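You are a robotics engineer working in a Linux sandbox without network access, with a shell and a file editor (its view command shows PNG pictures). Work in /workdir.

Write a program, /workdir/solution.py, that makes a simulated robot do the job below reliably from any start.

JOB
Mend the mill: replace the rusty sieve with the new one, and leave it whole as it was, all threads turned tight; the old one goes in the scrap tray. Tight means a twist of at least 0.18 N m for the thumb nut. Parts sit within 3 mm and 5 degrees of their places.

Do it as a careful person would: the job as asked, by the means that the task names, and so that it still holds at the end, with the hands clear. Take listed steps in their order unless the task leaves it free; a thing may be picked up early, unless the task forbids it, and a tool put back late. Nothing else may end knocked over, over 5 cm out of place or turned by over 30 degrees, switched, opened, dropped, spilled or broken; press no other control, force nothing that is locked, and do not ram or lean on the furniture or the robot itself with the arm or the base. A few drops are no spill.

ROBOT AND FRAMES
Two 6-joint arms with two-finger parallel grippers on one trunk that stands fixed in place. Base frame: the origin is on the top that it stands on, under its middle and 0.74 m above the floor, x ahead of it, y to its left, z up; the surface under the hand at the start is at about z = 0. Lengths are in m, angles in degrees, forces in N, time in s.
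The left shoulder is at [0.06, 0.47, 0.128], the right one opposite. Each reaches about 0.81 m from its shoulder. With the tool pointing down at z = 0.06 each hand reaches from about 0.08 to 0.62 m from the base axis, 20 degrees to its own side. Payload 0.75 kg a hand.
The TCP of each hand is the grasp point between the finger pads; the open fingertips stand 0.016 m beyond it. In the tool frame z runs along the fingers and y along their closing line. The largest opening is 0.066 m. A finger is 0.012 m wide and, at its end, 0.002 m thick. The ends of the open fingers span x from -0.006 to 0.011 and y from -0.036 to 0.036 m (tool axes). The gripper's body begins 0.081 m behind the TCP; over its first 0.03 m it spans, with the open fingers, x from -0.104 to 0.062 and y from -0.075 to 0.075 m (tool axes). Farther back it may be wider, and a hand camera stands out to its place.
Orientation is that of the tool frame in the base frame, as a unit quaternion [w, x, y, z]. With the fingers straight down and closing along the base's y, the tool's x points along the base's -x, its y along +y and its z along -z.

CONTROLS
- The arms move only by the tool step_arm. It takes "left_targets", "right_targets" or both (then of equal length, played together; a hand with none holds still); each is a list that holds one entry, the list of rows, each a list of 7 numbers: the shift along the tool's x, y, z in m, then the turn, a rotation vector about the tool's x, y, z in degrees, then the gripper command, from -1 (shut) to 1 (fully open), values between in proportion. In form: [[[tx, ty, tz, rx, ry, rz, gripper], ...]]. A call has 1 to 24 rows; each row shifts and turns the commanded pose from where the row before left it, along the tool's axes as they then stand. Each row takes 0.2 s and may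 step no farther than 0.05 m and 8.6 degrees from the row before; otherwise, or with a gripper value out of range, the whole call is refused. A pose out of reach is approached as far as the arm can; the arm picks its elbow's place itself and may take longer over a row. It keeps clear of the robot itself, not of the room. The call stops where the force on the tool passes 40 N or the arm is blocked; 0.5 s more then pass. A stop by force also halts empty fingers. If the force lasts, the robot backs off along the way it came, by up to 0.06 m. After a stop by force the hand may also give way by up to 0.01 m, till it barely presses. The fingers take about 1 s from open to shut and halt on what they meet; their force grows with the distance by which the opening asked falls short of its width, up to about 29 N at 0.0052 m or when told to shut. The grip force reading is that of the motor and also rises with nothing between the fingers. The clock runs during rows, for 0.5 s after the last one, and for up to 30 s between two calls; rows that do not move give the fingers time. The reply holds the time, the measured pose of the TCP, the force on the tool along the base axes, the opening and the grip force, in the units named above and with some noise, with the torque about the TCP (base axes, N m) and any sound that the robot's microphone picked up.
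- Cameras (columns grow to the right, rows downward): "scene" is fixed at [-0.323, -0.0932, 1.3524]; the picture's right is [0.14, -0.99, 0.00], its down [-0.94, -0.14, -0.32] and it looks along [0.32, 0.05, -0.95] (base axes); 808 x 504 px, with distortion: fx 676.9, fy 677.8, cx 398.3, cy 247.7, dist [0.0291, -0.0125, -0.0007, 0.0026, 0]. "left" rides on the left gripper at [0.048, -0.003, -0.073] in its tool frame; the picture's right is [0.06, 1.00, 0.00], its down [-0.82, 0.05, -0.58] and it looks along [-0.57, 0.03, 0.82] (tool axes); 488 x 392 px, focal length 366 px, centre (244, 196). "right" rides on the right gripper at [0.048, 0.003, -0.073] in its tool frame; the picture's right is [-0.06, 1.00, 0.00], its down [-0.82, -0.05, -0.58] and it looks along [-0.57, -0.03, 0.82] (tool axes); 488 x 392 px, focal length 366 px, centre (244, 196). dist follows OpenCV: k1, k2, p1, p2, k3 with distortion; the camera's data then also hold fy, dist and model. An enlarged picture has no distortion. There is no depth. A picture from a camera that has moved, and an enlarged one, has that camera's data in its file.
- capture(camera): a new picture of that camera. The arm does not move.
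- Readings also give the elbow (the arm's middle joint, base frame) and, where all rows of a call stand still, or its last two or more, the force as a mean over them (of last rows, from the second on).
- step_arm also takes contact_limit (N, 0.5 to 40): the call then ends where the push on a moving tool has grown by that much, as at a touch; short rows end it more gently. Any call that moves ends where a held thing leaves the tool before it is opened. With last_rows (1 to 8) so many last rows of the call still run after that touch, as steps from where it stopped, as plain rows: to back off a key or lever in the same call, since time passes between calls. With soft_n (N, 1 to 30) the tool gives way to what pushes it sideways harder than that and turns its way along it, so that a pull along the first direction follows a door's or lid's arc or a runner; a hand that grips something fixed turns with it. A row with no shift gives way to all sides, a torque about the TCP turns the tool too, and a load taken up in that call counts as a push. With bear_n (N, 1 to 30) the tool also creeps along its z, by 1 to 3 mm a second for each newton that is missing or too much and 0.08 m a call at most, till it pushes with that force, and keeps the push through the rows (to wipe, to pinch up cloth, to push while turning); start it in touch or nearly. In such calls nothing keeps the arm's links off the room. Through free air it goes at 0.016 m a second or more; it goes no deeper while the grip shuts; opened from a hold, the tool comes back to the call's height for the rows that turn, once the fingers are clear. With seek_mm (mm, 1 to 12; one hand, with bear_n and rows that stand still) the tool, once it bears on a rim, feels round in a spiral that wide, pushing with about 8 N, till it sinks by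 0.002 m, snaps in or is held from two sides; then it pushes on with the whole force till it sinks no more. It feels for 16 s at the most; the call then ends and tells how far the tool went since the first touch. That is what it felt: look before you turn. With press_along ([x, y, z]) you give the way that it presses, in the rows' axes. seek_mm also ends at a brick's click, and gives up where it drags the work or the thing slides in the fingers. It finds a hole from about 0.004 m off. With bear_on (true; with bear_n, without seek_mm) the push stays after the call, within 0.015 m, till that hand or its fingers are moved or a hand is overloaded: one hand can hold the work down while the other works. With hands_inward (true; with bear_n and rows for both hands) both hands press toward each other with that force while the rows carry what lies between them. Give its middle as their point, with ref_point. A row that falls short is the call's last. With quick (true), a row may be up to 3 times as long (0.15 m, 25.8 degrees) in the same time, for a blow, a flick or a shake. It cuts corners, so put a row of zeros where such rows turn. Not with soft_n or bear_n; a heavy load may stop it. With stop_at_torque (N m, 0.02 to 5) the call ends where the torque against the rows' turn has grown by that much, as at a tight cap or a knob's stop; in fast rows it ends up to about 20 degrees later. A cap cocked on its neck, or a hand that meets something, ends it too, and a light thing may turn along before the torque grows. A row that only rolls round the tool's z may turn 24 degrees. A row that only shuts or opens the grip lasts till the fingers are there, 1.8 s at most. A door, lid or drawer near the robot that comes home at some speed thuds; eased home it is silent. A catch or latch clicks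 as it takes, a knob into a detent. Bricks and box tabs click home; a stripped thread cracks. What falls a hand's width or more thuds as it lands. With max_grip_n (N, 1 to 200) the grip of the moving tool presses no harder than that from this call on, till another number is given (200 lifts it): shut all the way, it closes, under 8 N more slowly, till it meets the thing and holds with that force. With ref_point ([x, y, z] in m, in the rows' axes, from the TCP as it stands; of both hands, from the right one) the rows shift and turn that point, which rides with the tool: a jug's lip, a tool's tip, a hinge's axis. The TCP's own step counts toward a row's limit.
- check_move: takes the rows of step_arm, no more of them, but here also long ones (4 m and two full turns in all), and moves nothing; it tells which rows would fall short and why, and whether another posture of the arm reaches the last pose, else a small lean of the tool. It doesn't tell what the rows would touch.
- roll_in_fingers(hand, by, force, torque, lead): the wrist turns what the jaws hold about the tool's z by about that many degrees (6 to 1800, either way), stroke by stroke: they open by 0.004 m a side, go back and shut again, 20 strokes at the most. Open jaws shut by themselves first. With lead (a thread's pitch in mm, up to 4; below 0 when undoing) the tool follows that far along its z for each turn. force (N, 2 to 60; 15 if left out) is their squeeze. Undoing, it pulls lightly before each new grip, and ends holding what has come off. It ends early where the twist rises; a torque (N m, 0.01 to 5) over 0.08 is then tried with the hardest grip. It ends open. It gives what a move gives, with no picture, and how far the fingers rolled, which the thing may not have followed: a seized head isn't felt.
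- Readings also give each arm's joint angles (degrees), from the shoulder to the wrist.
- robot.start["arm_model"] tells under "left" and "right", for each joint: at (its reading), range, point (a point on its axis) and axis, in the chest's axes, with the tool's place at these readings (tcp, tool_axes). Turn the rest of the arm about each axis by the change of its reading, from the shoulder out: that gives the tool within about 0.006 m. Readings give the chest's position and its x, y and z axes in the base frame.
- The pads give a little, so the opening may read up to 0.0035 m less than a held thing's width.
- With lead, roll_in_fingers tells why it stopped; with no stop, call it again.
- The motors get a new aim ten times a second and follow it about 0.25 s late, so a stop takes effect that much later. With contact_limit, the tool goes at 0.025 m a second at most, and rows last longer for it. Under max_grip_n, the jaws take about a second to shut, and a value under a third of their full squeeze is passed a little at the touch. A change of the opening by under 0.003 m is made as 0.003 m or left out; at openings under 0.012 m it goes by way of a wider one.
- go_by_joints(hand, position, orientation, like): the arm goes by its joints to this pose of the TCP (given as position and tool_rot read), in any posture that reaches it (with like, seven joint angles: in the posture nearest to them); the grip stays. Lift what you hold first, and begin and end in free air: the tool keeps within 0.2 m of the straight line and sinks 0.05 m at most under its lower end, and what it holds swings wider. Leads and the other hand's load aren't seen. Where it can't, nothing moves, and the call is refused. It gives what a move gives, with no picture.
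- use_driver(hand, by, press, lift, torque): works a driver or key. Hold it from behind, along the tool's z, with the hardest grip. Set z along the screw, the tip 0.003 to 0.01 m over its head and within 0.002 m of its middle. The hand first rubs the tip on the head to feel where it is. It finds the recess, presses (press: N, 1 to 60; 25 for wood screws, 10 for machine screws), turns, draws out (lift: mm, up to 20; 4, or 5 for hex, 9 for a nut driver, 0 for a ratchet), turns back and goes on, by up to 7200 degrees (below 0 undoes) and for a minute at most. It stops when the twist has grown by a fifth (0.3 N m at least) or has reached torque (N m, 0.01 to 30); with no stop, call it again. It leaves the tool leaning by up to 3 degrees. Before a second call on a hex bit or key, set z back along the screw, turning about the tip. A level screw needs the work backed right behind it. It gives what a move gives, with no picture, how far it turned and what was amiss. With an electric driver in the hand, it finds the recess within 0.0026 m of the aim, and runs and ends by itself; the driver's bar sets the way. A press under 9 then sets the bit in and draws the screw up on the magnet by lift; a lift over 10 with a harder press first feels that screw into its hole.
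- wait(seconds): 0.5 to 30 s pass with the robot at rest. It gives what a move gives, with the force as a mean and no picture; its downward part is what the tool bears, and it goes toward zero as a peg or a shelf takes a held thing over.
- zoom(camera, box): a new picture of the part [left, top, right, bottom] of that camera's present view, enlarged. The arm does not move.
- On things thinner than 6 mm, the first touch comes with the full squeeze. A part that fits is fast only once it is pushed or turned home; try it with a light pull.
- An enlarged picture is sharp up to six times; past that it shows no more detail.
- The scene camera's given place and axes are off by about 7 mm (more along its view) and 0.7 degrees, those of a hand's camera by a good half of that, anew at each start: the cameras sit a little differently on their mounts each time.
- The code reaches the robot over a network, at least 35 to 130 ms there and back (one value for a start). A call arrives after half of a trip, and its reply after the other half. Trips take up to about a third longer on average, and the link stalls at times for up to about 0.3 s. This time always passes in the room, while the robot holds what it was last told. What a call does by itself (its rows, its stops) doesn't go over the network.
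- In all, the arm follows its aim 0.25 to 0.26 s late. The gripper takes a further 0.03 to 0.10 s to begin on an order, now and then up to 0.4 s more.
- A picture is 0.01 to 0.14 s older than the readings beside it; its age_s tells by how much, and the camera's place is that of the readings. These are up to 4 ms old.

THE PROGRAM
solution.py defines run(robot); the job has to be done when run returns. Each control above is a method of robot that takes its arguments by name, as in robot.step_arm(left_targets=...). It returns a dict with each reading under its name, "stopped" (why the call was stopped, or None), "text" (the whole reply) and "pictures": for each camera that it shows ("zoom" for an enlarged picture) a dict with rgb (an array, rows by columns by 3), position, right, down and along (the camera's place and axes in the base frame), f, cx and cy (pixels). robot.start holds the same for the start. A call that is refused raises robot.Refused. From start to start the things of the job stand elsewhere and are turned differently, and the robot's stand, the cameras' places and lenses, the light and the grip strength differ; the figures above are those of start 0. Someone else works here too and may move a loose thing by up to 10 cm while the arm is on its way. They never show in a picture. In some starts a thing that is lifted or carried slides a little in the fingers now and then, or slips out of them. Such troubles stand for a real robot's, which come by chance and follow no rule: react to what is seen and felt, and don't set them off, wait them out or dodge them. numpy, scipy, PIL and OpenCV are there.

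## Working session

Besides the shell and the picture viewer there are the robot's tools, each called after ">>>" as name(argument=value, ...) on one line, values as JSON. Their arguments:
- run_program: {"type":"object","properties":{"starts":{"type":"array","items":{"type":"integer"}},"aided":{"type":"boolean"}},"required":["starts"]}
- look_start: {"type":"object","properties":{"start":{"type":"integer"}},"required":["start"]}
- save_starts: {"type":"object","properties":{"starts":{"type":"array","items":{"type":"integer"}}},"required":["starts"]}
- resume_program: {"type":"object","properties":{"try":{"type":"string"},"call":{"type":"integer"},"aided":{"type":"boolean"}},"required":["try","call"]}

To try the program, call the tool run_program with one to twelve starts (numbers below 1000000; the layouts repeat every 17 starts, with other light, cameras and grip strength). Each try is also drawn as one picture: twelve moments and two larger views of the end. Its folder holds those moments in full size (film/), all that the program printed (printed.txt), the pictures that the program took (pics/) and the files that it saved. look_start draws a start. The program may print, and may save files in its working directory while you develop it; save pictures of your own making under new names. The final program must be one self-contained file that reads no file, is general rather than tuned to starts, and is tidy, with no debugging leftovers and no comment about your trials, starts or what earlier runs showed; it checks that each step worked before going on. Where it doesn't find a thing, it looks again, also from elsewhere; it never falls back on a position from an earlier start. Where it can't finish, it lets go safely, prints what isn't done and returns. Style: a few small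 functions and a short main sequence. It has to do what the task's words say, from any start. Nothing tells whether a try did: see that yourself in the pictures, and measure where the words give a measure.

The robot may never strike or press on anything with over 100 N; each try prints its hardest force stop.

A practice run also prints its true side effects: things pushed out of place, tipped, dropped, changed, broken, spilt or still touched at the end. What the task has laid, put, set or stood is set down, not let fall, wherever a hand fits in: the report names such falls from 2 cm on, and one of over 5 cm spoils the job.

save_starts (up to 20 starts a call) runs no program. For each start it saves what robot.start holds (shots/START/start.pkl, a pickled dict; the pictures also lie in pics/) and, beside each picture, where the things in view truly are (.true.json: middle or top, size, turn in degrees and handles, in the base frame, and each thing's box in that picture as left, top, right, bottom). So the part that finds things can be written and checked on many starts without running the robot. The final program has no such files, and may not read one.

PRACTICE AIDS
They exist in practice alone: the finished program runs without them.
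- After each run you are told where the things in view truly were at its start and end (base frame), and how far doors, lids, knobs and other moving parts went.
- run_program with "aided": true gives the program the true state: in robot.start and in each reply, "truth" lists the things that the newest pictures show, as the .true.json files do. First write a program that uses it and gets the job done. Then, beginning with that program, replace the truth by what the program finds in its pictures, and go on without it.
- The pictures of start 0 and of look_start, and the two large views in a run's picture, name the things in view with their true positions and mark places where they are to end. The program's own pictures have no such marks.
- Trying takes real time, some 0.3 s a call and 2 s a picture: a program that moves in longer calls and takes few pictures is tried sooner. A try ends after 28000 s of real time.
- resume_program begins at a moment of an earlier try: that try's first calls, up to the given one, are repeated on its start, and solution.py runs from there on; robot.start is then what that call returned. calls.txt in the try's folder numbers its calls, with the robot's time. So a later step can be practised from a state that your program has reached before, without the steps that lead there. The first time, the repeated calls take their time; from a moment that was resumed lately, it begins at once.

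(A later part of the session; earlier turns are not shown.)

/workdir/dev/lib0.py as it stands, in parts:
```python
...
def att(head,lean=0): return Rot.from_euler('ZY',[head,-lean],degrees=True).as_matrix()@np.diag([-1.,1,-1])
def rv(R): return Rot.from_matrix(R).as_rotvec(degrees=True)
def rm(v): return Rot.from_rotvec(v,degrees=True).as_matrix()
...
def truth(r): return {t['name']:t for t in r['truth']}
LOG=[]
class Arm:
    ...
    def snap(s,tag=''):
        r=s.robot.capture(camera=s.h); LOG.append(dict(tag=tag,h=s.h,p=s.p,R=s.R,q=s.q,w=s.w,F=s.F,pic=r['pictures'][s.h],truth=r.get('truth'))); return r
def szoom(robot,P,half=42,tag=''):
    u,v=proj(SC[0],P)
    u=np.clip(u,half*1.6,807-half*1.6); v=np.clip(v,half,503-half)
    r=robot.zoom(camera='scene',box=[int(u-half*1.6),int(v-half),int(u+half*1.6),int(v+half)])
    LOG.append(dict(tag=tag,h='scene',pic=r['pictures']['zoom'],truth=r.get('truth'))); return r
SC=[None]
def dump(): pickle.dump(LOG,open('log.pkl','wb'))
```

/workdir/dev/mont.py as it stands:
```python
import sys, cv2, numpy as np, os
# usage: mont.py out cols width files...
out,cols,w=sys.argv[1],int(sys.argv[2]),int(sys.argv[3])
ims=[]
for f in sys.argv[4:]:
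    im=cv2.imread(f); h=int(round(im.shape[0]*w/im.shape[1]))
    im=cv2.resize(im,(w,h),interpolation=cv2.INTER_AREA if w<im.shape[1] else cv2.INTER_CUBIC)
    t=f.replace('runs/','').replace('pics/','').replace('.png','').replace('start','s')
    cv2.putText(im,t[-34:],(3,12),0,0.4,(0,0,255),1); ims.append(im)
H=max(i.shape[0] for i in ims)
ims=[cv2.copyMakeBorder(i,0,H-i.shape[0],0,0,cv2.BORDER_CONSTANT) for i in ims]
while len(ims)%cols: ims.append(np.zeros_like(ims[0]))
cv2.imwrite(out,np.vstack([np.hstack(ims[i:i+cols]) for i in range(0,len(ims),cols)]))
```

>>> run_program(starts=[0,16,12], aided=true)

```text
start 0: the program ran to its end; ended at 64 s after 79 calls; force stops 0; side effects: none; picture: runs/004_start0/film.png
truly, at the start (base frame, m): food mill bowl middle [0.192, 0.122, 0.046], turned -80.0 degrees; new sieve middle [0.018, -0.193, 0.012], turned -113.0 degrees; paddle crank middle [0.198, 0.06, 0.088], turned -100.0 degrees; thumb nut middle [0.202, 0.073, 0.091], turned -80.0 degrees; rusty sieve middle [0.202, 0.073, 0.048], turned -80.0 degrees; scrap top [0.203, -0.269, 0.004], turned -87.0 degrees; food mill leaflet middle [0.493, 0.033, 0.133], turned -88.0 degrees; scrap tray middle [0.203, -0.269, 0.011], turned -87.0 degrees
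truly, at the end (base frame, m): food mill bowl middle [0.192, 0.122, 0.046], turned -80.0 degrees; new sieve middle [0.018, -0.193, 0.012], turned -113.0 degrees; paddle crank middle [0.198, 0.06, 0.088], turned -100.0 degrees; thumb nut middle [0.202, 0.073, 0.091], turned -80.0 degrees; rusty sieve middle [0.202, 0.073, 0.048], turned -80.0 degrees; scrap top [0.203, -0.269, 0.004], turned -87.0 degrees; scrap tray middle [0.203, -0.269, 0.011], turned -87.0 degrees; food mill leaflet middle [0.493, 0.033, 0.133], turned -88.0 degrees
ht +1mm p [-0.0104 -0.1931  0.0986] err [ 1.6 -0.1 -5.4] [-0.69 -1.15  0.11] F [ 0.2  0.5 -7. ] T [0.35 0.15 0.05] w 0.0661 0.1  
43.0 right +1mm p [-0.01   -0.1939  0.0989] err [ 2.  -0.9 -6.1] [-0.92 -1.15  0.11] F [-1.   1.9 -6.8] T [0.39 0.12 0.  ] w 0.0661 0.1  
43.9 right +1mm p [-0.01   -0.1946  0.0991] err [ 2.  -1.6 -6.9] [-1.15 -1.15  0.11] F [-0.6  3.6 -7.1] T [ 0.33  0.12 -0.01] w 0.0661 0.0  
44.8 right -1mm p [-0.01   -0.1945  0.0993] err [ 2.  -1.5 -5.7] [-1.15 -1.15  0.11] F [-0.5  3.1 -5.3] T [0.13 0.07 0.02] w 0.0661 0.1  
45.6 right -1mm p [-0.0101 -0.1943  0.0995] err [ 1.9 -1.3 -4.5] [-1.03 -1.26  0.11] F [-1.2  5.3 -2.4] T [-0.39 -0.05 -0.04] w 0.0661 0.1  
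46.5 right -1mm p [-0.0101 -0.1936  0.0994] err [ 1.9 -0.6 -3.6] [-0.8  -1.15  0.11] F [-2.3  5.  -0.4] T [-0.38 -0.07  0.  ] w 0.0661 0.1  
47.3 right -1mm p [-0.0105 -0.193   0.0996] err [ 1.5  0.  -2.4] [-0.57 -1.15  0.11] F [-2.1  7.   1.2] T [-0.4  -0.1   0.01] w 0.0661 0.1  
48.2 right -1mm p [-0.0105 -0.1925  0.0994] err [ 1.5  0.5 -1.6] [-0.46 -1.03  0.11] F [-2.2  8.3  2.3] T [-0.38 -0.06 -0.01] w 0.0661 0.0  
49.0 right -1mm p [-0.0107 -0.1918  0.0991] err [ 1.3  1.2 -0.9] [-0.23 -1.03  0.11] F [-1.9  7.1  3.3] T [-0.4 -0.1  0. ] w 0.0661 0.0  
50.5 right rot p [-0.0069 -0.2059  0.0957] err [ 1.1  2.1 -4.3] [-0.79 -1.04 -0.09] F [-3.6 12.8  0.2] T [-0.32 -0.11 -0.03] w 0.0661 0.2  
53.0 right rot p [-0.005  -0.1807  0.0997] err [ 3.  -2.7 -0.3] [ 0.26 -0.78  0.45] F [  2.2 -12.   -2.8] T [ 0.11 -0.01  0.08] w 0.0661 0.1  
54.6 right rot p [ 0.0035 -0.1694  0.0999] err [ 0.5 -2.4 -0.1] [ 0.15 -0.88  0.67] F [  1.9 -12.1  -2. ] T [0.1  0.07 0.01] w 0.0661 0.2  
57.1 right rot p [-0.0315 -0.1895  0.0948] err [0.6 3.5 3.2] [ 1.12 -0.52 -0.8 ] F [-0.4  1.3  4.6] T [ 0.14  0.14 -0.01] w 0.0661 0.0  
58.6 right rot p [ 0.0096 -0.1919  0.1001] err [ 0.2  1.1 -4. ] [-0.47 -1.22 -0.07] F [-1.6 13.3 -1.7] T [ 0.29 -0.09 -0.04] w 0.0661 0.0  
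59.8 right rot p [ 0.0343 -0.1908  0.1067] err [1.2 2.2 3.4] [ 1.28 -1.35 -0.05] F [-1.5  2.8  4.9] T [ 0.28 -0.23 -0.15] w 0.0661 0.1  
61.4 right z p [-0.0294 -0.1953  0.1551] err [ 0.6 -2.3 -4.9] [-0.34 -0.57 -0.23] F [ 2.7 -5.  -6.9] T [ 0.3   0.14 -0.04] w 0.0661 0.0  
63.0 right z p [-0.0005 -0.1904  0.0643] err [-0.5  2.6  4.3] [ 0.92 -0.46 -0.11] F [-1.2  1.6  5.9] T [-0.33 -0.01 -0.07] w 0.0661 0.0  
64.0 right z p [ 0.005  -0.19    0.0442] err [-1.   3.   4.2] [ 1.03 -0.46 -0.23] F [-1.7  1.8  7.4] T [-0.35 -0.02 -0.07] w 0.0661 0.1

start 16: the program ran to its end; ended at 63 s after 79 calls; force stops 0; side effects: none; picture: runs/004_start16/film.png
truly, at the start (base frame, m): food mill bowl middle [0.21, 0.06, 0.046], turned -77.0 degrees; new sieve middle [0.072, -0.261, 0.012], turned -103.0 degrees; paddle crank middle [0.219, -0.002, 0.088], turned -97.0 degrees; thumb nut middle [0.222, 0.012, 0.091], turned -77.0 degrees; rusty sieve middle [0.222, 0.012, 0.048], turned -77.0 degrees; scrap top [0.283, -0.248, 0.004], turned -77.0 degrees; scrap tray middle [0.283, -0.248, 0.011], turned -77.0 degrees; food mill leaflet middle [0.49, 0.147, 0.133], turned -93.0 degrees
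truly, at the end (base frame, m): food mill bowl middle [0.21, 0.06, 0.046], turned -77.0 degrees; new sieve middle [0.072, -0.261, 0.012], turned -103.0 degrees; paddle crank middle [0.219, -0.002, 0.088], turned -97.0 degrees; thumb nut middle [0.222, 0.012, 0.091], turned -77.0 degrees; rusty sieve middle [0.222, 0.012, 0.048], turned -77.0 degrees; scrap top [0.283, -0.248, 0.004], turned -77.0 degrees; scrap tray middle [0.283, -0.248, 0.011], turned -77.0 degrees; food mill leaflet middle [0.49, 0.147, 0.133], turned -93.0 degrees
] w 0.066 0.0  
41.2 right +1mm p [ 0.0429 -0.2615  0.0984] err [ 0.9 -0.5 -5.6] [-0.8  -0.57 -0.11] F [ 0.3  6.3 -7.9] T [ 0.33  0.05 -0.01] w 0.066 0.1  
42.1 right +1mm p [ 0.043  -0.2622  0.0986] err [ 1.  -1.2 -6.4] [-0.92 -0.69 -0.11] F [-1.4  2.5 -8.4] T [0.33 0.03 0.01] w 0.066 0.1  
43.0 right +1mm p [ 0.0429 -0.2627  0.1   ] err [ 0.9 -1.7 -6. ] [-0.92 -0.57 -0.11] F [-0.8  3.9 -8.2] T [0.34 0.05 0.  ] w 0.066 0.1  
43.8 right -1mm p [ 0.0433 -0.2627  0.1004] err [ 1.3 -1.7 -4.6] [-0.8  -0.57 -0.23] F [-2.   2.2 -7.3] T [ 0.18  0.01 -0.02] w 0.066 0.0  
44.6 right -1mm p [ 0.0432 -0.2625  0.1005] err [ 1.2 -1.5 -3.5] [-0.8  -0.57 -0.23] F [-0.8  5.8 -4. ] T [-0.09 -0.01 -0.03] w 0.066 0.1  
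45.5 right -1mm p [ 0.0432 -0.2623  0.1005] err [ 1.2 -1.3 -2.5] [-0.69 -0.57 -0.23] F [-1.2  5.3 -1.5] T [-0.33  0.   -0.05] w 0.066 0.0  
46.3 right -1mm p [ 0.0434 -0.2617  0.1004] err [ 1.4 -0.7 -1.6] [-0.46 -0.57 -0.23] F [-2.   5.2  0.5] T [-0.35  0.01 -0.05] w 0.066 0.0  
47.2 right -1mm p [ 0.0437 -0.2612  0.1004] err [ 1.7 -0.2 -0.6] [-0.34 -0.57 -0.23] F [-2.2  8.7  2.4] T [-0.33  0.01 -0.07] w 0.066 0.1  
48.0 right -1mm p [ 0.0437 -0.2603  0.0997] err [ 1.7  0.7 -0.3] [ 0.   -0.57 -0.23] F [1.4 7.2 4.1] T [-0.33 -0.02  0.03] w 0.066 0.1  
49.5 right rot p [ 0.0473 -0.2752  0.099 ] err [ 1.3  0.8 -1. ] [-0.18 -0.64 -0.57] F [-1.5 11.3 -0.4] T [ 0.15 -0.01 -0.02] w 0.066 0.0  
51.9 right rot p [ 0.0481 -0.2488  0.1   ] err [ 2.1 -2.8  0. ] [-0.07 -0.69  0.2 ] F [ 1.9 -9.8 -4.4] T [ 0.32  0.09 -0.02] w 0.066 0.0  
53.5 right rot p [ 0.058  -0.2386  0.1001] err [ 1.  -3.6  0.1] [-0.09 -0.61  0.57] F [-1.  -7.6 -0.7] T [-0.31 -0.03  0.03] w 0.066 0.0  
55.9 right rot p [ 0.0235 -0.2586  0.0905] err [ 1.6  2.4 -1.1] [ 0.06 -0.63 -0.57] F [-2.1  8.5  0.7] T [0.18 0.17 0.  ] w 0.066 0.0  
57.2 right rot p [ 0.0629 -0.2639  0.0997] err [-0.5 -2.9 -4.4] [-0.43 -0.98  0.28] F [-1.1 -4.5 -7.5] T [ 0.23 -0.08 -0.01] w 0.066 0.1  
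58.4 right rot p [ 0.0858 -0.2632  0.1034] err [-1.3 -2.2  0.1] [ 0.25 -0.99  0.06] F [-5.2 -9.2 -3.4] T [ 0.19 -0.23 -0.09] w 0.066 0.1  
60.0 right z p [ 0.0256 -0.2624  0.1533] err [ 1.6 -1.4 -6.7] [-1.03 -0.34 -0.46] F [ 0.1  1.9 -9.4] T [0.27 0.08 0.01] w 0.066 0.1  
61.6 right z p [ 0.0553 -0.2583  0.0623] err [1.3 2.7 2.3] [ 0.69 -0.46 -0.23] F [-1.5  0.1  6.2] T [-0.27  0.07 -0.06] w 0.066 0.0  
62.6 right z p [ 0.0613 -0.258   0.0431] err [1.3 3.  3.1] [ 0.69 -0.46 -0.23] F [-1.   0.9  6.5] T [-0.26  0.03 -0.11] w 0.066 0.1

start 12: the program ran to its end; ended at 55 s after 79 calls; force stops 0; side effects: none; picture: runs/004_start12/film.png
truly, at the start (base frame, m): food mill bowl middle [0.159, 0.111, 0.046], turned -90.0 degrees; new sieve middle [0.116, -0.245, 0.012], turned -119.0 degrees; paddle crank middle [0.153, 0.049, 0.088], turned -110.0 degrees; thumb nut middle [0.16, 0.062, 0.091], turned -90.0 degrees; rusty sieve middle [0.16, 0.062, 0.048], turned -90.0 degrees; scrap top [0.326, -0.193, 0.004], turned -96.0 degrees; food mill leaflet middle [0.453, 0.179, 0.133], turned -87.0 degrees; scrap tray middle [0.326, -0.193, 0.011], turned -96.0 degrees; canning jar middle [0.54, 0.47, 0.059], turned -76.0 degrees
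truly, at the end (base frame, m): food mill bowl middle [0.159, 0.111, 0.046], turned -90.0 degrees; new sieve middle [0.116, -0.245, 0.012], turned -119.0 degrees; paddle crank middle [0.153, 0.049, 0.088], turned -110.0 degrees; thumb nut middle [0.16, 0.062, 0.091], turned -90.0 degrees; rusty sieve middle [0.16, 0.062, 0.048], turned -90.0 degrees; scrap top [0.326, -0.193, 0.004], turned -96.0 degrees; scrap tray middle [0.326, -0.193, 0.011], turned -96.0 degrees; food mill leaflet middle [0.453, 0.179, 0.133], turned -87.0 degrees; canning jar middle [0.54, 0.47, 0.059], turned -76.0 degrees
right +1mm p [ 0.0862 -0.2467  0.1003] err [ 0.2 -1.7 -3.7] [-0.8  -0.46 -0.11] F [ 1.5  4.8 -5.8] T [ 0.3  -0.03  0.  ] w 0.0659 0.1  
36.9 right +1mm p [ 0.0861 -0.2476  0.1005] err [ 0.1 -2.6 -4.5] [-1.03 -0.34 -0.11] F [-0.1  3.2 -8.6] T [0.33 0.   0.  ] w 0.0659 0.2  
37.6 right +1mm p [ 0.0861 -0.2476  0.1007] err [ 0.1 -2.6 -5.3] [-1.03 -0.34 -0.11] F [-0.4  1.8 -7.5] T [ 0.32 -0.01 -0.07] w 0.0659 0.0  
38.4 right -1mm p [ 0.0861 -0.2474  0.101 ] err [ 0.1 -2.4 -4. ] [-0.92 -0.34 -0.11] F [-0.6  2.  -8.3] T [ 0.29 -0.03  0.01] w 0.0659 0.1  
39.1 right -1mm p [ 0.0861 -0.2471  0.1011] err [ 0.1 -2.1 -2.9] [-0.92 -0.34 -0.11] F [-1.   3.6 -3.1] T [-0.28  0.06 -0.04] w 0.0659 0.0  
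39.9 right -1mm p [ 0.0864 -0.2462  0.1012] err [ 0.4 -1.2 -1.8] [-0.69 -0.46 -0.11] F [-0.8  3.4 -1.8] T [-0.3   0.08  0.01] w 0.0659 0.1  
40.6 right -1mm p [ 0.0864 -0.2462  0.1013] err [ 0.4 -1.2 -0.7] [-0.69 -0.46 -0.11] F [-1.1  4.6 -0.4] T [-0.3   0.05 -0.03] w 0.0659 0.1  
41.4 right -1mm p [ 0.0864 -0.2452  0.1013] err [ 0.4 -0.2  0.3] [-0.34 -0.46 -0.11] F [0.1 7.6 2.4] T [-0.29  0.04 -0.04] w 0.0659 0.1  
42.1 right -1mm p [ 0.0866 -0.2444  0.1009] err [0.6 0.6 0.9] [-0.11 -0.46 -0.11] F [0.6 9.3 2.8] T [-0.29  0.05  0.  ] w 0.0659 0.0  
43.6 right rot p [ 0.0905 -0.2588  0.0984] err [ 0.5  1.2 -1.6] [-0.32 -0.56  0.02] F [-0.7 12.6  0.7] T [-0.2  -0.02  0.04] w 0.0659 0.1  
45.8 right rot p [ 0.091  -0.2338  0.1003] err [ 1.  -3.8  0.3] [-0.04 -0.58  0.2 ] F [-0.4 -9.8 -3.1] T [ 0.07  0.05 -0.02] w 0.0659 0.0  
47.3 right rot p [ 0.1007 -0.2226  0.1004] err [-0.3 -3.6  0.4] [ 0.13 -0.47  0.25] F [ -2.4 -10.2  -2.3] T [0.08 0.08 0.03] w 0.0659 0.1  
49.5 right rot p [ 0.0669 -0.2439  0.0907] err [ 1.   1.1 -0.9] [-0.27 -0.74 -0.72] F [-0.7 12.4 -0.7] T [ 0.    0.09 -0.09] w 0.0659 0.2  
50.6 right rot p [ 0.107  -0.2458  0.1023] err [-0.4 -0.8 -1.8] [ 0.24 -1.22  0.09] F [ -3.6 -10.   -2.8] T [ 0.16 -0.18 -0.01] w 0.0659 0.1  
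51.6 right rot p [ 0.1289 -0.2468  0.1033] err [-2.2 -1.8 -0. ] [ 0.19 -0.99  0.31] F [-7.4 -8.7 -3.4] T [ 0.08 -0.24 -0.05] w 0.0659 0.1  
53.0 right z p [ 0.0685 -0.2483  0.1554] err [ 0.5 -3.3 -4.6] [-1.15  0.11 -0.34] F [ 1.2  1.  -8.3] T [0.26 0.08 0.02] w 0.0659 0.1  
54.5 right z p [ 0.0988 -0.2414  0.0657] err [0.8 3.6 5.7] [ 0.8  -0.46 -0.11] F [-1.1  1.5  6.6] T [-0.17  0.11 -0.08] w 0.0659 0.1  
55.3 right z p [ 0.1056 -0.2417  0.046 ] err [1.6 3.3 6. ] [ 0.8  -0.46 -0.11] F [-1.8  1.4  6.1] T [-0.26  0.12 -0.09] w 0.0659 0.1
```

```bash
cd /workdir; head -44 runs/004_start0/printed.txt | cut -d' ' -f3- | sed 's/ w 0.*//; s/p \[[^]]*\] //'; ls runs/004_start0/pics/*.png | tr '\n' ' '; python3 dev/mont.py dev/m.png 3 488 $(ls runs/004_start0/pics/*right.png | sed -n '2p;9p;12p;14p;15p;17p')
```

```text
via err [ 1.   2.4 -2.3] [-0.57  0.57  0.  ] F [ 8.1 10.1  7.3] T [-0.24  0.33 -0.02]
over err [ 2.6 -0.1  4.3] [ 0.57 -0.57 -0.11] F [ 0.9 -1.8  5.9] T [-0.39 -0.02 -0.03]
zero err [1.6 0.  3.4] [ 0.57 -0.69  0.  ] F [ 0.4 -1.5  4.8] T [-0.34 -0.01 -0.06]
zero err [ 1.6 -0.1  3.2] [ 0.57 -0.69  0.  ] F [ 0.6 -0.6  5.3] T [-0.3  -0.01  0.01]
zero err [ 1.6 -0.2  3.1] [ 0.46 -0.69  0.  ] F [-0.1 -2.1  4.4] T [-0.3  -0.02 -0.02]
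out err [-0.6  1.5  1. ] [ 0.11 -0.8   0.  ] F [-1.4  7.   3.3] T [-0.27  0.04 -0.07]
back[1, 0, 0] err [ 4.1 -2.3  0.7] [ 0.11 -0.8   0.  ] F [ 3.2 -8.5  0. ] T [-0.41 -0.03  0.  ]
out err [ 4.4 -3.   0.6] [ 0.23 -0.8   0.  ] F [  3.5 -11.8  -2.7] T [0.25 0.12 0.01]
back[-1, 0, 0] err [0.6 2.7 0.7] [ 0.23 -0.8   0.  ] F [-2.4  4.6  0.5] T [ 0.21  0.13 -0.05]
out err [ 1.9 -3.6  1.4] [ 0.34 -0.8  -0.11] F [  2.2 -11.4  -3.5] T [ 0.36  0.15 -0.06]
back[0, 1, 0] err [ 3.2  2.1 -3.7] [-0.92 -1.15  0.  ] F [-1.8 13.6  0.8] T [-0.34 -0.06  0.02]
out err [ 2.7  2.3 -2.6] [-0.8  -1.15  0.  ] F [-2.8 12.7  1. ] T [-0.39 -0.04 -0.02]
back[0, -1, 0] err [ 1.4 -6.1 -0.4] [-0.11 -0.92  0.  ] F [  2.1 -11.2  -0.8] T [-0.4  -0.03 -0.05]
out err [ 1.1 -3.9 -9.3] [-1.15 -1.15  0.  ] F [-0.2 -0.3 -9.1] T [ 0.31  0.1  -0.01]
back[0, 0, 1] err [2.5 0.4 4.5] [ 0.69 -0.69  0.  ] F [-0.9  1.6  6.9] T [-0.33 -0.08 -0.08]
out err [3.6 1.1 4.2] [ 0.8  -0.69 -0.11] F [-1.1  1.6  6.1] T [-0.35 -0.06 -0.04]
back[0, 0, -1] err [ 4.8 -4.2 -9.8] [-1.26 -1.26  0.  ] F [-0.3  0.8 -9.8] T [ 0.33  0.12 -0.04]
+1mm err [ 3.7 -3.5 -8.3] [-1.15 -1.15  0.  ] F [ 0.7 -0.4 -9.6] T [ 0.39  0.12 -0.06]
+1mm err [ 3.3 -2.5 -7.3] [-1.15 -1.15  0.  ] F [-1.7 -1.6 -8. ] T [ 0.33  0.09 -0.06]
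+1mm err [ 2.3 -2.2 -7. ] [-1.03 -1.15  0.  ] F [-0.6 -1.5 -9. ] T [ 0.32  0.08 -0.08]
+1mm err [ 1.9 -1.7 -6.6] [-1.03 -1.15  0.  ] F [-2.5  2.2 -7.1] T [ 0.33  0.1  -0.06]
+1mm err [ 1.4 -1.6 -6.6] [-0.92 -1.15  0.  ] F [-2.2  1.9 -7.5] T [ 0.33  0.12 -0.04]
+1mm err [ 1.6 -1.1 -6.3] [-0.92 -1.15  0.  ] F [-3.   7.2 -4.3] T [ 0.05  0.03 -0.06]
-1mm err [ 2.6 -1.  -6.2] [-0.92 -1.15  0.  ] F [ 0.2  1.5 -5.5] T [0.1  0.05 0.  ]
-1mm err [ 2.9 -1.5 -6. ] [-0.92 -1.15  0.  ] F [ 1.4 -1.  -8.1] T [0.38 0.11 0.04]
-1mm err [ 2.8 -1.4 -5.5] [-0.92 -1.15  0.  ] F [ 1.5 -0.4 -7.4] T [0.37 0.1  0.04]
-1mm err [ 3.1 -1.7 -5.3] [-0.92 -1.15  0.  ] F [ 1.6  1.8 -5.1] T [0.1  0.07 0.05]
-1mm err [ 2.8 -1.9 -5.1] [-0.92 -1.15  0.  ] F [ 2.  -0.9 -7.9] T [0.4  0.11 0.02]
-1mm err [ 3.4 -1.8 -4.8] [-0.92 -1.15  0.11] F [ 1.4 -0.6 -7.5] T [0.36 0.13 0.04]
+1mm err [ 3.3 -2.5 -4.6] [-0.8  -1.15  0.11] F [ 0.8 -2.6 -6.8] T [0.23 0.08 0.01]
+1mm err [ 2.9 -2.6 -3.6] [-0.57 -1.15  0.11] F [ 0.1 -5.5 -6.4] T [ 0.26  0.14 -0.03]
+1mm err [ 2.9 -3.3 -3.3] [-0.57 -1.03  0.11] F [ 1.2 -5.7 -7.4] T [ 0.3   0.09 -0.05]
+1mm err [ 2.7 -2.5 -2.1] [-0.34 -1.03  0.11] F [ 0.2 -8.  -4. ] T [0.18 0.08 0.03]
+1mm err [ 2.1 -2.2 -0.9] [-0.11 -0.92  0.  ] F [ 1.3 -9.7 -3.8] T [ 0.17  0.09 -0.02]
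+1mm err [ 2.2 -2.5 -0.6] [ 0.11 -0.92  0.  ] F [  2.6 -10.7  -4.2] T [0.28 0.08 0.01]
-1mm err [ 2.2 -1.2 -0.4] [ 0.11 -0.92  0.  ] F [ 1.7 -8.1 -1.9] T [ 0.05  0.06 -0.01]
-1mm err [ 2.2 -0.1 -0.4] [ 0.11 -0.92  0.  ] F [ 0.7 -0.2  2.2] T [-0.22 -0.05 -0.02]
-1mm err [ 2.   0.8 -0.4] [ 0.11 -0.92  0.  ] F [0.7 3.8 3.8] T [-0.26 -0.01 -0.02]
-1mm err [ 1.8  1.4 -0.7] [ 0.   -0.92  0.  ] F [-0.9  7.5  3.7] T [-0.25 -0.07  0.05]
-1mm err [ 1.5  1.9 -0.8] [ 0.   -0.92  0.  ] F [-1.   8.1  3.7] T [-0.37 -0.1   0.02]
-1mm err [ 1.6  2.3 -1.4] [-0.11 -0.92  0.11] F [-2.3  8.3  3. ] T [-0.19  0.   -0.03]
+1mm err [ 1.5  2.1 -2.5] [-0.11 -0.92  0.11] F [-1.6  8.9 -1.1] T [0.3  0.12 0.01]
+1mm err [ 1.3  1.9 -3.6] [-0.23 -0.92  0.11] F [-1.2  7.5 -1.8] T [0.35 0.13 0.05]
+1mm err [ 1.2  1.3 -4.4] [-0.34 -1.03  0.11] F [-1.6  7.6 -2.9] T [0.39 0.14 0.06]
runs/004_start0/pics/000_left.png runs/004_start0/pics/000_right.png runs/004_start0/pics/000_scene.png runs/004_start0/pics/001_zoom.png runs/004_start0/pics/004_right.png runs/004_start0/pics/011_right.png runs/004_start0/pics/015_right.png runs/004_start0/pics/018_right.png runs/004_start0/pics/021_right.png runs/004_start0/pics/025_right.png runs/004_start0/pics/028_right.png runs/004_start0/pics/072_right.png runs/004_start0/pics/075_right.png runs/004_start0/pics/077_right.png runs/004_start0/pics/079_right.png runs/004_start0/pics/082_right.png runs/004_start0/pics/084_right.png runs/004_start0/pics/086_right.png runs/004_start0/pics/088_right.png runs/004_start0/pics/091_right.png 
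```

View /workdir/dev/m.png

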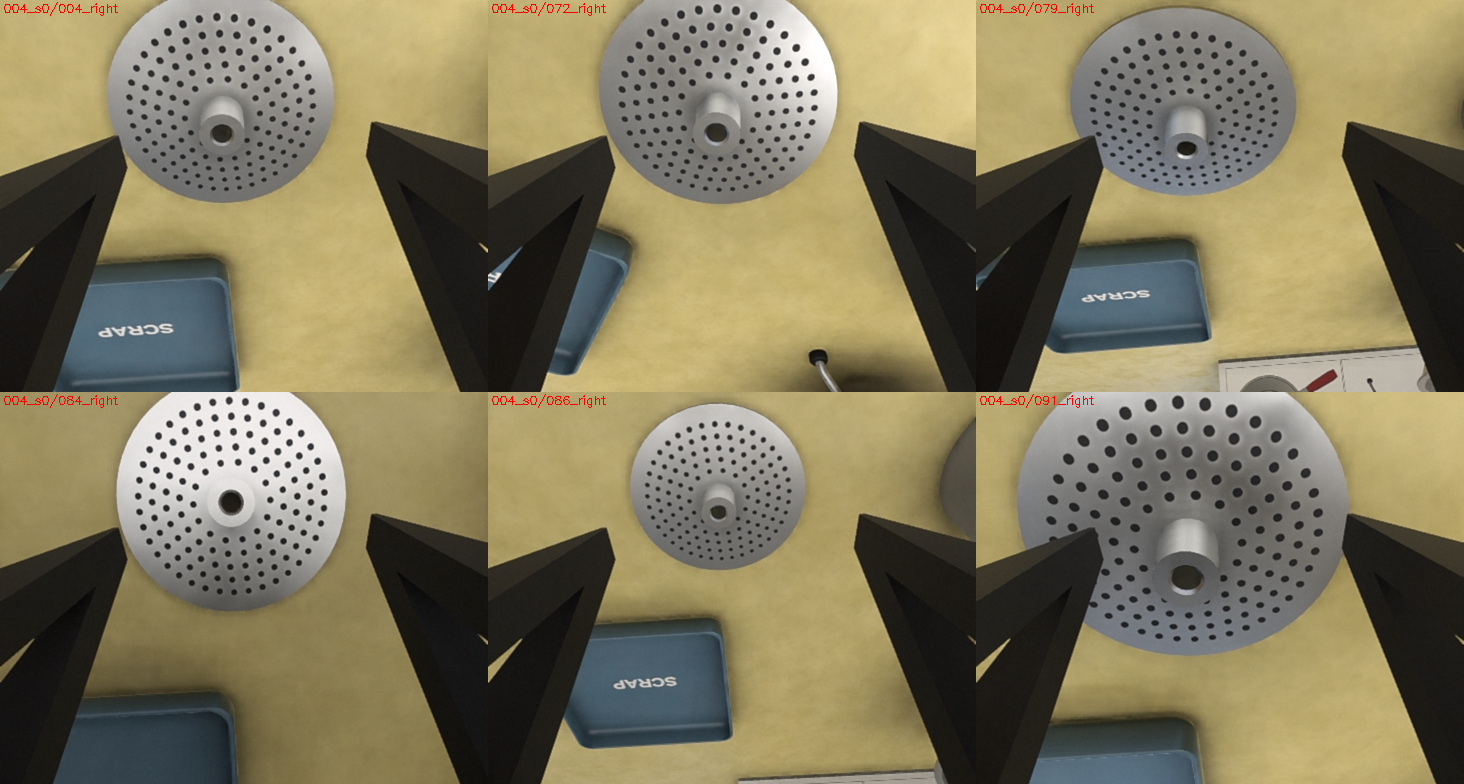

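```bash
cd /workdir; cat > dev/holes.py <<'E'
import sys; sys.path.insert(0,'dev')
from lib0 import *
def dots(rgb,k=21):
    g=cv2.GaussianBlur(rgb.astype(np.float32).mean(2),(0,0),0.7)
    bg=cv2.morphologyEx(g,cv2.MORPH_CLOSE,cv2.getStructuringElement(cv2.MORPH_ELLIPSE,(k,k)))
    d=1-g/np.maximum(bg,1)
    n,lab,st,cen=cv2.connectedComponentsWithStats(((d>0.3)&(bg>45)).astype(np.uint8))
    out=[]
    for i in range(1,n):
        x,y,w,h,a=st[i]
        if a<5 or a>300 or a<0.5*w*h or max(w,h)>2.5*min(w,h) or x<2 or y<2 or x+w>g.shape[1]-2 or y+h>g.shape[0]-2: continue
        W=np.clip(d[y-1:y+h+1,x-1:x+w+1]-0.1,0,1); yy,xx=np.mgrid[y-1:y+h+1,x-1:x+w+1]
        out.append([(W*xx).sum()/W.sum()+.5,(W*yy).sum()/W.sum()+.5])
    return np.array(out)
def plane(p,uv,z):
    d=p['along']+np.outer((uv[:,0]-p['cx'])/p['f'],p['right'])+np.outer((uv[:,1]-p['cy'])/p['f'],p['down'])
    return p['position']+d*((z-p['position'][2])/d[:,2])[:,None]
if __name__=='__main__':
  for s in (0,16,12):
    L=pickle.load(open(f'runs/004_start{s}/log.pkl','rb'))
    p=L[0]['pic']; t=truth(L[0])['new sieve']
    P=plane(p,dots(p['rgb']),0.003)[:,:2]
    c=np.median(P,0); 
    for i in range(3): Q=P[np.linalg.norm(P-c,axis=1)<0.055]; c=(Q.max(0)+Q.min(0))/2
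    from scipy.optimize import least_squares
    o=Q[np.linalg.norm(Q-c,axis=1)>0.043]
    c=least_squares(lambda x:np.linalg.norm(o-x[:2],axis=1)-x[2],[*c,0.047]).x[:2]
    print(s,c,t['centre'],t['yaw'])
    r=np.linalg.norm(Q-c,axis=1); a=np.arctan2(*(Q-c).T[::-1])-np.radians(t['yaw'])
    for r0 in (19,26,33,40,47):
        m=abs(r*1e3-r0)<3
        sc=[(abs(np.exp(1j*n*a[m]).mean()),n) for n in range(8,45)]
        n=max(sc,key=lambda x:x[0]-x[1]*1e-3)[1]
        print('  ',m.sum(),n,round(r[m].mean()*1e3,2),round(r[m].std()*1e3,2),np.round(np.degrees(np.angle(np.exp(1j*n*a[m]).mean()))/n,2))
E
python3 dev/holes.py
```

```text
0 [ 0.0499 -0.2096] [0.018, -0.193, 0.012] -113.0
   14 14 19.31 0.04 0.27
   20 20 26.14 0.06 0.28
   26 26 32.93 0.06 0.28
   32 32 39.76 0.08 0.28
   38 38 46.57 0.09 0.27
16 [ 0.079  -0.2728] [0.072, -0.261, 0.012] -103.0
   14 14 19.37 0.31 0.67
   20 20 26.05 0.05 0.66
   26 26 32.82 0.06 0.66
   32 32 39.62 0.07 0.66
   38 38 46.42 0.08 0.66
12 [ 0.1267 -0.248 ] [0.116, -0.245, 0.012] -119.0
   14 14 19.09 0.09 -0.33
   20 20 25.81 0.03 -0.33
   26 26 32.52 0.03 -0.33
   32 32 39.26 0.04 -0.33
   38 38 45.99 0.05 -0.33
```

```bash
cd /workdir; cat > dev/pnp.py <<'E'
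import sys; sys.path.insert(0,'dev')
from holes import *
from scipy.spatial import cKDTree
from scipy.optimize import least_squares
PAT=np.array([[r*np.cos(2*np.pi*k/n),r*np.sin(2*np.pi*k/n),0] for n,r in zip((14,20,26,32,38),np.linspace(0.0192,0.0463,5)) for k in range(n)])
def projN(p,P):
    d=P-p['position']; z=d@p['along']
    return np.stack([p['cx']+p['f']*(d@p['right'])/z, p['cy']+p['f']*(d@p['down'])/z],-1)
def fit(p,c0,z=0.003):
    uv=dots(p['rgb']); P=plane(p,uv,z)
    c=np.array(c0[:2])
    for i in range(5):
        m=np.linalg.norm(P[:,:2]-c,axis=1)<0.062; c=P[m,:2].mean(0)
    uv=uv[m]; best=None
    for yaw in np.arange(0,180,5):
        x=np.array([*c,z,0,0,yaw])
        def pts(x): return projN(p,x[:3]+PAT@(rm([x[3],x[4],0])@rm([0,0,x[5]])).T)
        for it in range(8):
            d,j=cKDTree(pts(x)).query(uv)
            r=(pts(x)[j]-uv); w=1/np.sqrt(1+(d/2)**2)
            J=np.stack([(pts(x+e*np.eye(6)[k])[j]-pts(x)[j])/e for k,e in enumerate([1e-5]*3+[1e-2]*3)],-1)
            x=x-np.linalg.lstsq((J*w[:,None,None]).reshape(-1,6),(r*w[:,None]).ravel(),rcond=None)[0]
        d,j=cKDTree(pts(x)).query(uv); sc=np.minimum(d,2).mean()
        if best is None or sc<best[0]: best=(sc,x)
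        if sc<0.35: break
    return best
if __name__=='__main__':
  for s in (0,16,12):
    L=pickle.load(open(f'runs/004_start{s}/log.pkl','rb'))
    t=truth(L[0])['new sieve']; c=np.array(t['centre']); c[2]=0.003
    print(s)
    for e in L[1:]:
        sc,x=fit(e['pic'],c)
        dy=(x[5]-t['yaw']+90)%180-90
        E=(rm([x[3],x[4],0])@rm([0,0,dy])).T
        tcp=c+E@(e['p']-x[:3])
        print(f"{e['tag']:15s} {sc:.2f} true-read tcp",np.round((tcp-e['p'])*1e3,1),'rot',np.round(rv(E),1),np.round(e['q'][[0,1,3,4,5,6]]).astype(int))
E
python3 dev/pnp.py
```

```text
0
over            0.09 true-read tcp [-2.5  7.2  2.2] rot [ 1.6 -1.6  3.1] [105  -9 124  -1  64 105]
back[1, 0, 0]   0.09 true-read tcp [-2.8  7.1  2.2] rot [ 1.6 -1.6  3.1] [104  -8 125  -1  64 105]
back[-1, 0, 0]  0.07 true-read tcp [-3.  7.  2.] rot [ 1.6 -1.6  3.1] [105  -8 124  -1  64 105]
back[0, 1, 0]   0.07 true-read tcp [-2.7  7.3  2. ] rot [ 1.5 -1.5  3.1] [104  -7 124  -1  64 105]
back[0, -1, 0]  0.07 true-read tcp [-2.6  7.1  1.9] rot [ 1.6 -1.5  3.1] [105  -9 125  -1  64 106]
back[0, 0, 1]   0.09 true-read tcp [-3.   7.1  2.2] rot [ 1.6 -1.6  3.1] [105  -9 124  -1  64 105]
back[0, 0, -1]  0.09 true-read tcp [-2.6  7.2  1.4] rot [ 1.5 -1.5  3.2] [104  -7 126  -1  63 105]
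h30 l0          0.09 true-read tcp [-2.4  6.4  1.6] rot [ 1.6 -1.7  3.1] [105  -9 127  -1  64  75]
h-30 l0         0.07 true-read tcp [-2.4  7.8  2.1] rot [ 1.5 -1.5  3.1] [103  -6 122  -1  64 133]
h-60 l0         0.07 true-read tcp [-1.7  8.7  2.2] rot [ 1.5 -1.5  3.1] [101  -4 120  -1  64 161]
h0 l12          0.09 true-read tcp [-4.6  9.   3.2] rot [ 1.6 -1.1  3.3] [116  -3 121 -13  67 122]
h0 l-12         0.07 true-read tcp [-1.3  4.9  0.5] rot [ 1.4 -2.   2.9] [ 93  -9 126  12  63  87]
h0 l-25         0.07 true-read tcp [-0.7  1.6 -1.9] rot [ 1.  -2.5  2.8] [ 79  -8 127  26  67  67]
z0.16           0.07 true-read tcp [-1.8  7.6  2.3] rot [ 1.7 -1.6  2.6] [108 -11 116   0  75 109]
z0.06           0.11 true-read tcp [-3.5  7.1  1.9] rot [ 1.4 -1.4  3.4] [103  -5 129  -1  55 103]
z0.04           0.16 true-read tcp [-4.3  6.9  1.6] rot [ 1.4 -1.4  3.6] [102  -2 131  -1  51 102]
16
over            0.05 true-read tcp [ 8.1 -0.5  3.1] rot [-0.6 -3.   5.4] [ 94 -23 138   0  64  95]
back[1, 0, 0]   0.09 true-read tcp [ 8.4 -0.4  3.1] rot [-0.6 -3.   5.4] [ 94 -23 138   0  64  95]
back[-1, 0, 0]  0.07 true-read tcp [ 8.3 -0.8  2.9] rot [-0.6 -2.9  5.4] [ 95 -23 138   0  64  96]
back[0, 1, 0]   0.07 true-read tcp [ 8.2 -0.3  3. ] rot [-0.6 -2.9  5.4] [ 95 -22 138   0  64  95]
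back[0, -1, 0]  0.07 true-read tcp [ 8.4 -0.4  3. ] rot [-0.5 -2.9  5.4] [ 96 -23 139   0  65  96]
back[0, 0, 1]   0.07 true-read tcp [ 8.2 -0.5  3.1] rot [-0.5 -3.   5.4] [ 95 -23 138  -1  65  96]
back[0, 0, -1]  0.07 true-read tcp [ 8.3 -0.5  2.8] rot [-0.6 -2.8  5.5] [ 95 -22 139  -1  64  96]
h30 l0          0.08 true-read tcp [10.6 -0.8  3.1] rot [-0.6 -3.   5.4] [ 94 -26 140  -1  66  65]
h-30 l0         0.09 true-read tcp [6.7 0.5 3. ] rot [-0.6 -2.9  5.4] [ 94 -20 136  -1  64 124]
h-60 l0         0.11 true-read tcp [6.  2.  2.8] rot [-0.8 -2.8  5.5] [ 91 -18 134  -1  64 151]
h0 l12          0.10 true-read tcp [6.9 3.4 5. ] rot [-0.1 -2.9  5.3] [111 -18 137 -13  66 117]
h0 l-12         0.10 true-read tcp [ 7.7 -4.2  1.2] rot [-1.  -2.6  5.7] [ 79 -22 138  12  67  74]
h0 l-25         0.10 true-read tcp [ 5.9 -7.1 -0.4] rot [-1.1 -2.1  5.9] [ 62 -17 136  22  73  54]
z0.16           0.08 true-read tcp [ 9.8 -0.5  3.9] rot [-0.3 -3.   4.7] [100 -26 130   0  77 100]
z0.06           0.14 true-read tcp [ 6.8 -0.5  2.6] rot [-0.8 -2.7  5.9] [ 92 -18 143  -1  55  92]
z0.04           1.71 true-read tcp [ 1.3 -6.7 -7.8] rot [ -3.5 -12.8  64.3] [ 90 -15 145  -1  50  91]
12
over            0.07 true-read tcp [10.1 -2.5  3.1] rot [-2.3 -0.9 -1.7] [ 83 -20 135   0  64  83]
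back[1, 0, 0]   0.08 true-read tcp [10.  -2.9  2.2] rot [-2.2 -1.  -1.7] [ 83 -19 135   0  64  84]
back[-1, 0, 0]  0.06 true-read tcp [ 8.4 -2.2  2.4] rot [-2.2 -1.  -1.6] [ 84 -19 135   0  64  84]
back[0, 1, 0]   0.07 true-read tcp [ 9.2 -1.4  2.2] rot [-2.3 -1.  -1.6] [ 84 -18 135   0  64  84]
back[0, -1, 0]  0.09 true-read tcp [ 9.1 -3.4  2.6] rot [-2.3 -1.  -1.6] [ 84 -20 136   0  64  84]
back[0, 0, 1]   0.06 true-read tcp [ 9.1 -2.7  3.3] rot [-2.3 -1.  -1.7] [ 84 -20 135   0  64  84]
back[0, 0, -1]  0.10 true-read tcp [ 8.9 -3.   1.8] rot [-2.2 -1.  -1.6] [ 84 -19 136   0  64  84]
h30 l0          0.09 true-read tcp [ 5.2 -3.3  2.8] rot [-2.2 -0.8 -2. ] [ 82 -22 138  -1  64  52]
h-30 l0         1.72 true-read tcp [  4.6   7.3 -10. ] rot [-17.6   1.9  55.7] [ 83 -17 133  -1  64 113]
h-60 l0         1.54 true-read tcp [ -5.8   1.3 -13.7] rot [-14.3  -0.7  56.5] [ 81 -15 131   0  63 141]
h0 l12          0.10 true-read tcp [11.6 -1.3  3.4] rot [-1.3 -1.8 -2.1] [ 99 -17 136 -14  64 106]
h0 l-12         0.08 true-read tcp [ 6.1 -3.2  2.3] rot [-2.7 -0.6 -0.9] [ 69 -17 133  11  68  64]
h0 l-25         0.07 true-read tcp [ 4.8 -1.7  3.4] rot [-3.1  0.3 -0.6] [ 56 -10 129  20  75  48]
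z0.16           0.08 true-read tcp [10.4 -2.1  2.2] rot [-2.2 -0.9 -2. ] [ 88 -24 127   0  77  88]
z0.06           1.73 true-read tcp [-0.3  2.  -8.5] rot [  6.9 -10.1 -59.1] [ 81 -15 139   0  55  81]
z0.04           1.80 true-read tcp [  2.6 -14.   -4.3] rot [ 6.3 -9.1 59.3] [ 79 -12 141   0  50  79]
```

```bash
cd /workdir; cat >> dev/lib0.py <<'E'
JJ=[0,1,3,4,5,6]
def fk(m,q,chest=np.array([0,0,0.128])):
    R=np.eye(3); t=np.zeros(3); ax=[]; pt=[]
    for j in JJ:
        a=np.array(m['axis'][j]); a=a/np.linalg.norm(a); o=np.array(m['point'][j])
        ax.append(R@a); pt.append(R@o+t)
        Q=rm(a*(q[j]-m['at'][j])); t=R@(o-Q@o)+t; R=R@Q
    p=R@np.array(m['tcp'])+t; ax=np.array(ax); pt=np.array(pt)
    J=np.vstack([np.cross(ax,p-pt).T,ax.T])
    return p+chest,R@np.array(m['tool_axes']).T,J
def jerr(a):
    J=fk(a.robot.start['arm_model'][a.h],a.q)[2]
    return np.degrees(np.linalg.solve(J,np.r_[a.p-a.cp,np.radians(rv(a.R@a.cR.T))]))
def quiet(): print(' '*3000)
E
cat dev/lib0.py - > solution.py <<'E'
def run(robot):
    s=robot.start; T=truth(s); SC[0]=s['pictures']['scene']
    A={h:Arm(robot,h) for h in ('left','right')}
    c=np.array(T['rusty sieve']['centre']); c[2]=0
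    def go(a,*x,**k):
        q=a.q.copy(); a.go(*x,**k); print('J',a.h,np.round((a.q-q)[JJ],1).tolist(),np.round(jerr(a),2).tolist())
    for h,sg in (('left',1),('right',-1)):
        go(A[h],[0.28,0.47*sg,0.22],att(-20*sg),tag='rest')
    szoom(robot,c+[0,0,0.07],half=70,tag='mill'); szoom(robot,c+[0,0,0.07],tag='mill')
    for h,sg in (('left',1),('right',-1)):
        a=A[h]
        for g in (1,0.3,-0.2,-0.6,1):
            a.go(g=g,tag='grip'); a.snap('tips')
        d=c-[0.06,0.47*sg,0]; head=np.degrees(np.arctan2(d[1],d[0])); u=d/np.linalg.norm(d)
        lean=12 if np.linalg.norm(d)>0.52 else 0
        for dh,dl,back,z in ((0,0,0.09,0.22),(0,0,0.05,0.18),(0,0,0.02,0.175),(-40*sg,0,0.05,0.18),(40*sg,0,0.05,0.18),(0,15,0.12,0.18),(80*sg,0,0.07,0.18)):
            R=att(head,lean+dl)@rm([0,0,-dh]); v=-R[:,0]*[1,1,0]; v/=np.linalg.norm(v)
            go(a,c-back*v-(0.03*u if lean else 0)+[0,0,z],R,tag='look'); a.snap('mill')
        go(a,[0.28,0.47*sg,0.22],att(-20*sg),tag='rest')
    c=np.array(T['new sieve']['centre']); c[2]=0
    a=A['right' if c[1]<0 else 'left']
    for head,lean in ((0,0),(30,0),(-30,0),(0,-20),(0,15)):
        R=att(head,lean); go(a,c-R@np.array([-0.04,0,0.11]),R,tag='rot'); a.snap('sieve')
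    LOG.append(dict(tag='model',h='',model=s['arm_model']))
    dump(); quiet()
E
```

```text
(no output)
```

>>> run_program(starts=[0,16,12,1], aided=true)

```text
start 0: the program ran to its end; ended at 71 s after 64 calls; force stops 0; side effects: none; picture: runs/005_start0/film.png
truly, at the start (base frame, m): food mill bowl middle [0.192, 0.122, 0.046], turned -80.0 degrees; new sieve middle [0.018, -0.193, 0.012], turned -113.0 degrees; paddle crank middle [0.198, 0.06, 0.088], turned -100.0 degrees; thumb nut middle [0.202, 0.073, 0.091], turned -80.0 degrees; rusty sieve middle [0.202, 0.073, 0.048], turned -80.0 degrees; scrap top [0.203, -0.269, 0.004], turned -87.0 degrees; food mill leaflet middle [0.493, 0.033, 0.133], turned -88.0 degrees; scrap tray middle [0.203, -0.269, 0.011], turned -87.0 degrees
truly, at the end (base frame, m): food mill bowl middle [0.192, 0.122, 0.046], turned -80.0 degrees; new sieve middle [0.018, -0.193, 0.012], turned -113.0 degrees; paddle crank middle [0.198, 0.06, 0.088], turned -100.0 degrees; brass collar middle [0.202, 0.073, 0.076], turned -80.0 degrees; thumb nut middle [0.202, 0.073, 0.091], turned -80.0 degrees; rusty sieve middle [0.202, 0.073, 0.048], turned -80.0 degrees; scrap top [0.203, -0.269, 0.004], turned -87.0 degrees; scrap tray middle [0.203, -0.269, 0.011], turned -87.0 degrees; canning jar middle [0.51, 0.58, 0.059], turned -101.0 degrees; canning jar middle [0.54, 0.47, 0.059], turned -76.0 degrees

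start 16: the program ran to its end; ended at 70 s after 64 calls; force stops 0; side effects: none; picture: runs/005_start16/film.png
truly, at the start (base frame, m): food mill bowl middle [0.21, 0.06, 0.046], turned -77.0 degrees; new sieve middle [0.072, -0.261, 0.012], turned -103.0 degrees; paddle crank middle [0.219, -0.002, 0.088], turned -97.0 degrees; thumb nut middle [0.222, 0.012, 0.091], turned -77.0 degrees; rusty sieve middle [0.222, 0.012, 0.048], turned -77.0 degrees; scrap top [0.283, -0.248, 0.004], turned -77.0 degrees; scrap tray middle [0.283, -0.248, 0.011], turned -77.0 degrees; food mill leaflet middle [0.49, 0.147, 0.133], turned -93.0 degrees
truly, at the end (base frame, m): food mill bowl middle [0.21, 0.06, 0.046], turned -77.0 degrees; new sieve middle [0.072, -0.261, 0.012], turned -103.0 degrees; paddle crank middle [0.219, -0.002, 0.088], turned -97.0 degrees; brass collar middle [0.222, 0.012, 0.076], turned -77.0 degrees; thumb nut middle [0.222, 0.012, 0.091], turned -77.0 degrees; rusty sieve middle [0.222, 0.012, 0.048], turned -77.0 degrees; scrap top [0.283, -0.248, 0.004], turned -77.0 degrees; scrap tray middle [0.283, -0.248, 0.011], turned -77.0 degrees; canning jar middle [0.51, 0.58, 0.059], turned -101.0 degrees; canning jar middle [0.54, 0.47, 0.059], turned -76.0 degrees; food mill leaflet middle [0.49, 0.147, 0.133], turned -93.0 degrees

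start 12: the program ran to its end; ended at 63 s after 64 calls; force stops 0; side effects: none; picture: runs/005_start12/film.png
truly, at the start (base frame, m): food mill bowl middle [0.159, 0.111, 0.046], turned -90.0 degrees; new sieve middle [0.116, -0.245, 0.012], turned -119.0 degrees; paddle crank middle [0.153, 0.049, 0.088], turned -110.0 degrees; thumb nut middle [0.16, 0.062, 0.091], turned -90.0 degrees; rusty sieve middle [0.16, 0.062, 0.048], turned -90.0 degrees; scrap top [0.326, -0.193, 0.004], turned -96.0 degrees; food mill leaflet middle [0.453, 0.179, 0.133], turned -87.0 degrees; scrap tray middle [0.326, -0.193, 0.011], turned -96.0 degrees; canning jar middle [0.54, 0.47, 0.059], turned -76.0 degrees
truly, at the end (base frame, m): food mill bowl middle [0.159, 0.111, 0.046], turned -90.0 degrees; new sieve middle [0.116, -0.245, 0.012], turned -119.0 degrees; paddle crank middle [0.153, 0.049, 0.088], turned -110.0 degrees; brass collar middle [0.16, 0.062, 0.076], turned -90.0 degrees; thumb nut middle [0.16, 0.062, 0.091], turned -90.0 degrees; rusty sieve middle [0.16, 0.062, 0.048], turned -90.0 degrees; scrap top [0.326, -0.193, 0.004], turned -96.0 degrees; scrap tray middle [0.326, -0.193, 0.011], turned -96.0 degrees; canning jar middle [0.51, 0.58, 0.059], turned -101.0 degrees; canning jar middle [0.54, 0.47, 0.059], turned -76.0 degrees; food mill leaflet middle [0.453, 0.179, 0.133], turned -87.0 degrees

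start 1: the program ran to its end; ended at 65 s after 64 calls; force stops 0; side effects: none; picture: runs/005_start1/film.png
truly, at the start (base frame, m): food mill bowl middle [0.2, -0.124, 0.046], turned 99.0 degrees; new sieve middle [0.277, 0.17, 0.012], turned 75.0 degrees; paddle crank middle [0.197, -0.062, 0.088], turned 79.0 degrees; thumb nut middle [0.192, -0.076, 0.091], turned 99.0 degrees; rusty sieve middle [0.192, -0.076, 0.048], turned 99.0 degrees; scrap top [0.043, 0.176, 0.004], turned 86.0 degrees; scrap tray middle [0.043, 0.176, 0.011], turned 86.0 degrees
truly, at the end (base frame, m): food mill bowl middle [0.2, -0.124, 0.046], turned 99.0 degrees; new sieve middle [0.277, 0.17, 0.012], turned 75.0 degrees; paddle crank middle [0.197, -0.062, 0.088], turned 79.0 degrees; brass collar middle [0.192, -0.076, 0.076], turned 99.0 degrees; thumb nut middle [0.192, -0.076, 0.091], turned 99.0 degrees; rusty sieve middle [0.192, -0.076, 0.048], turned 99.0 degrees; scrap top [0.043, 0.176, 0.004], turned 86.0 degrees; scrap tray middle [0.043, 0.176, 0.011], turned 86.0 degrees
```

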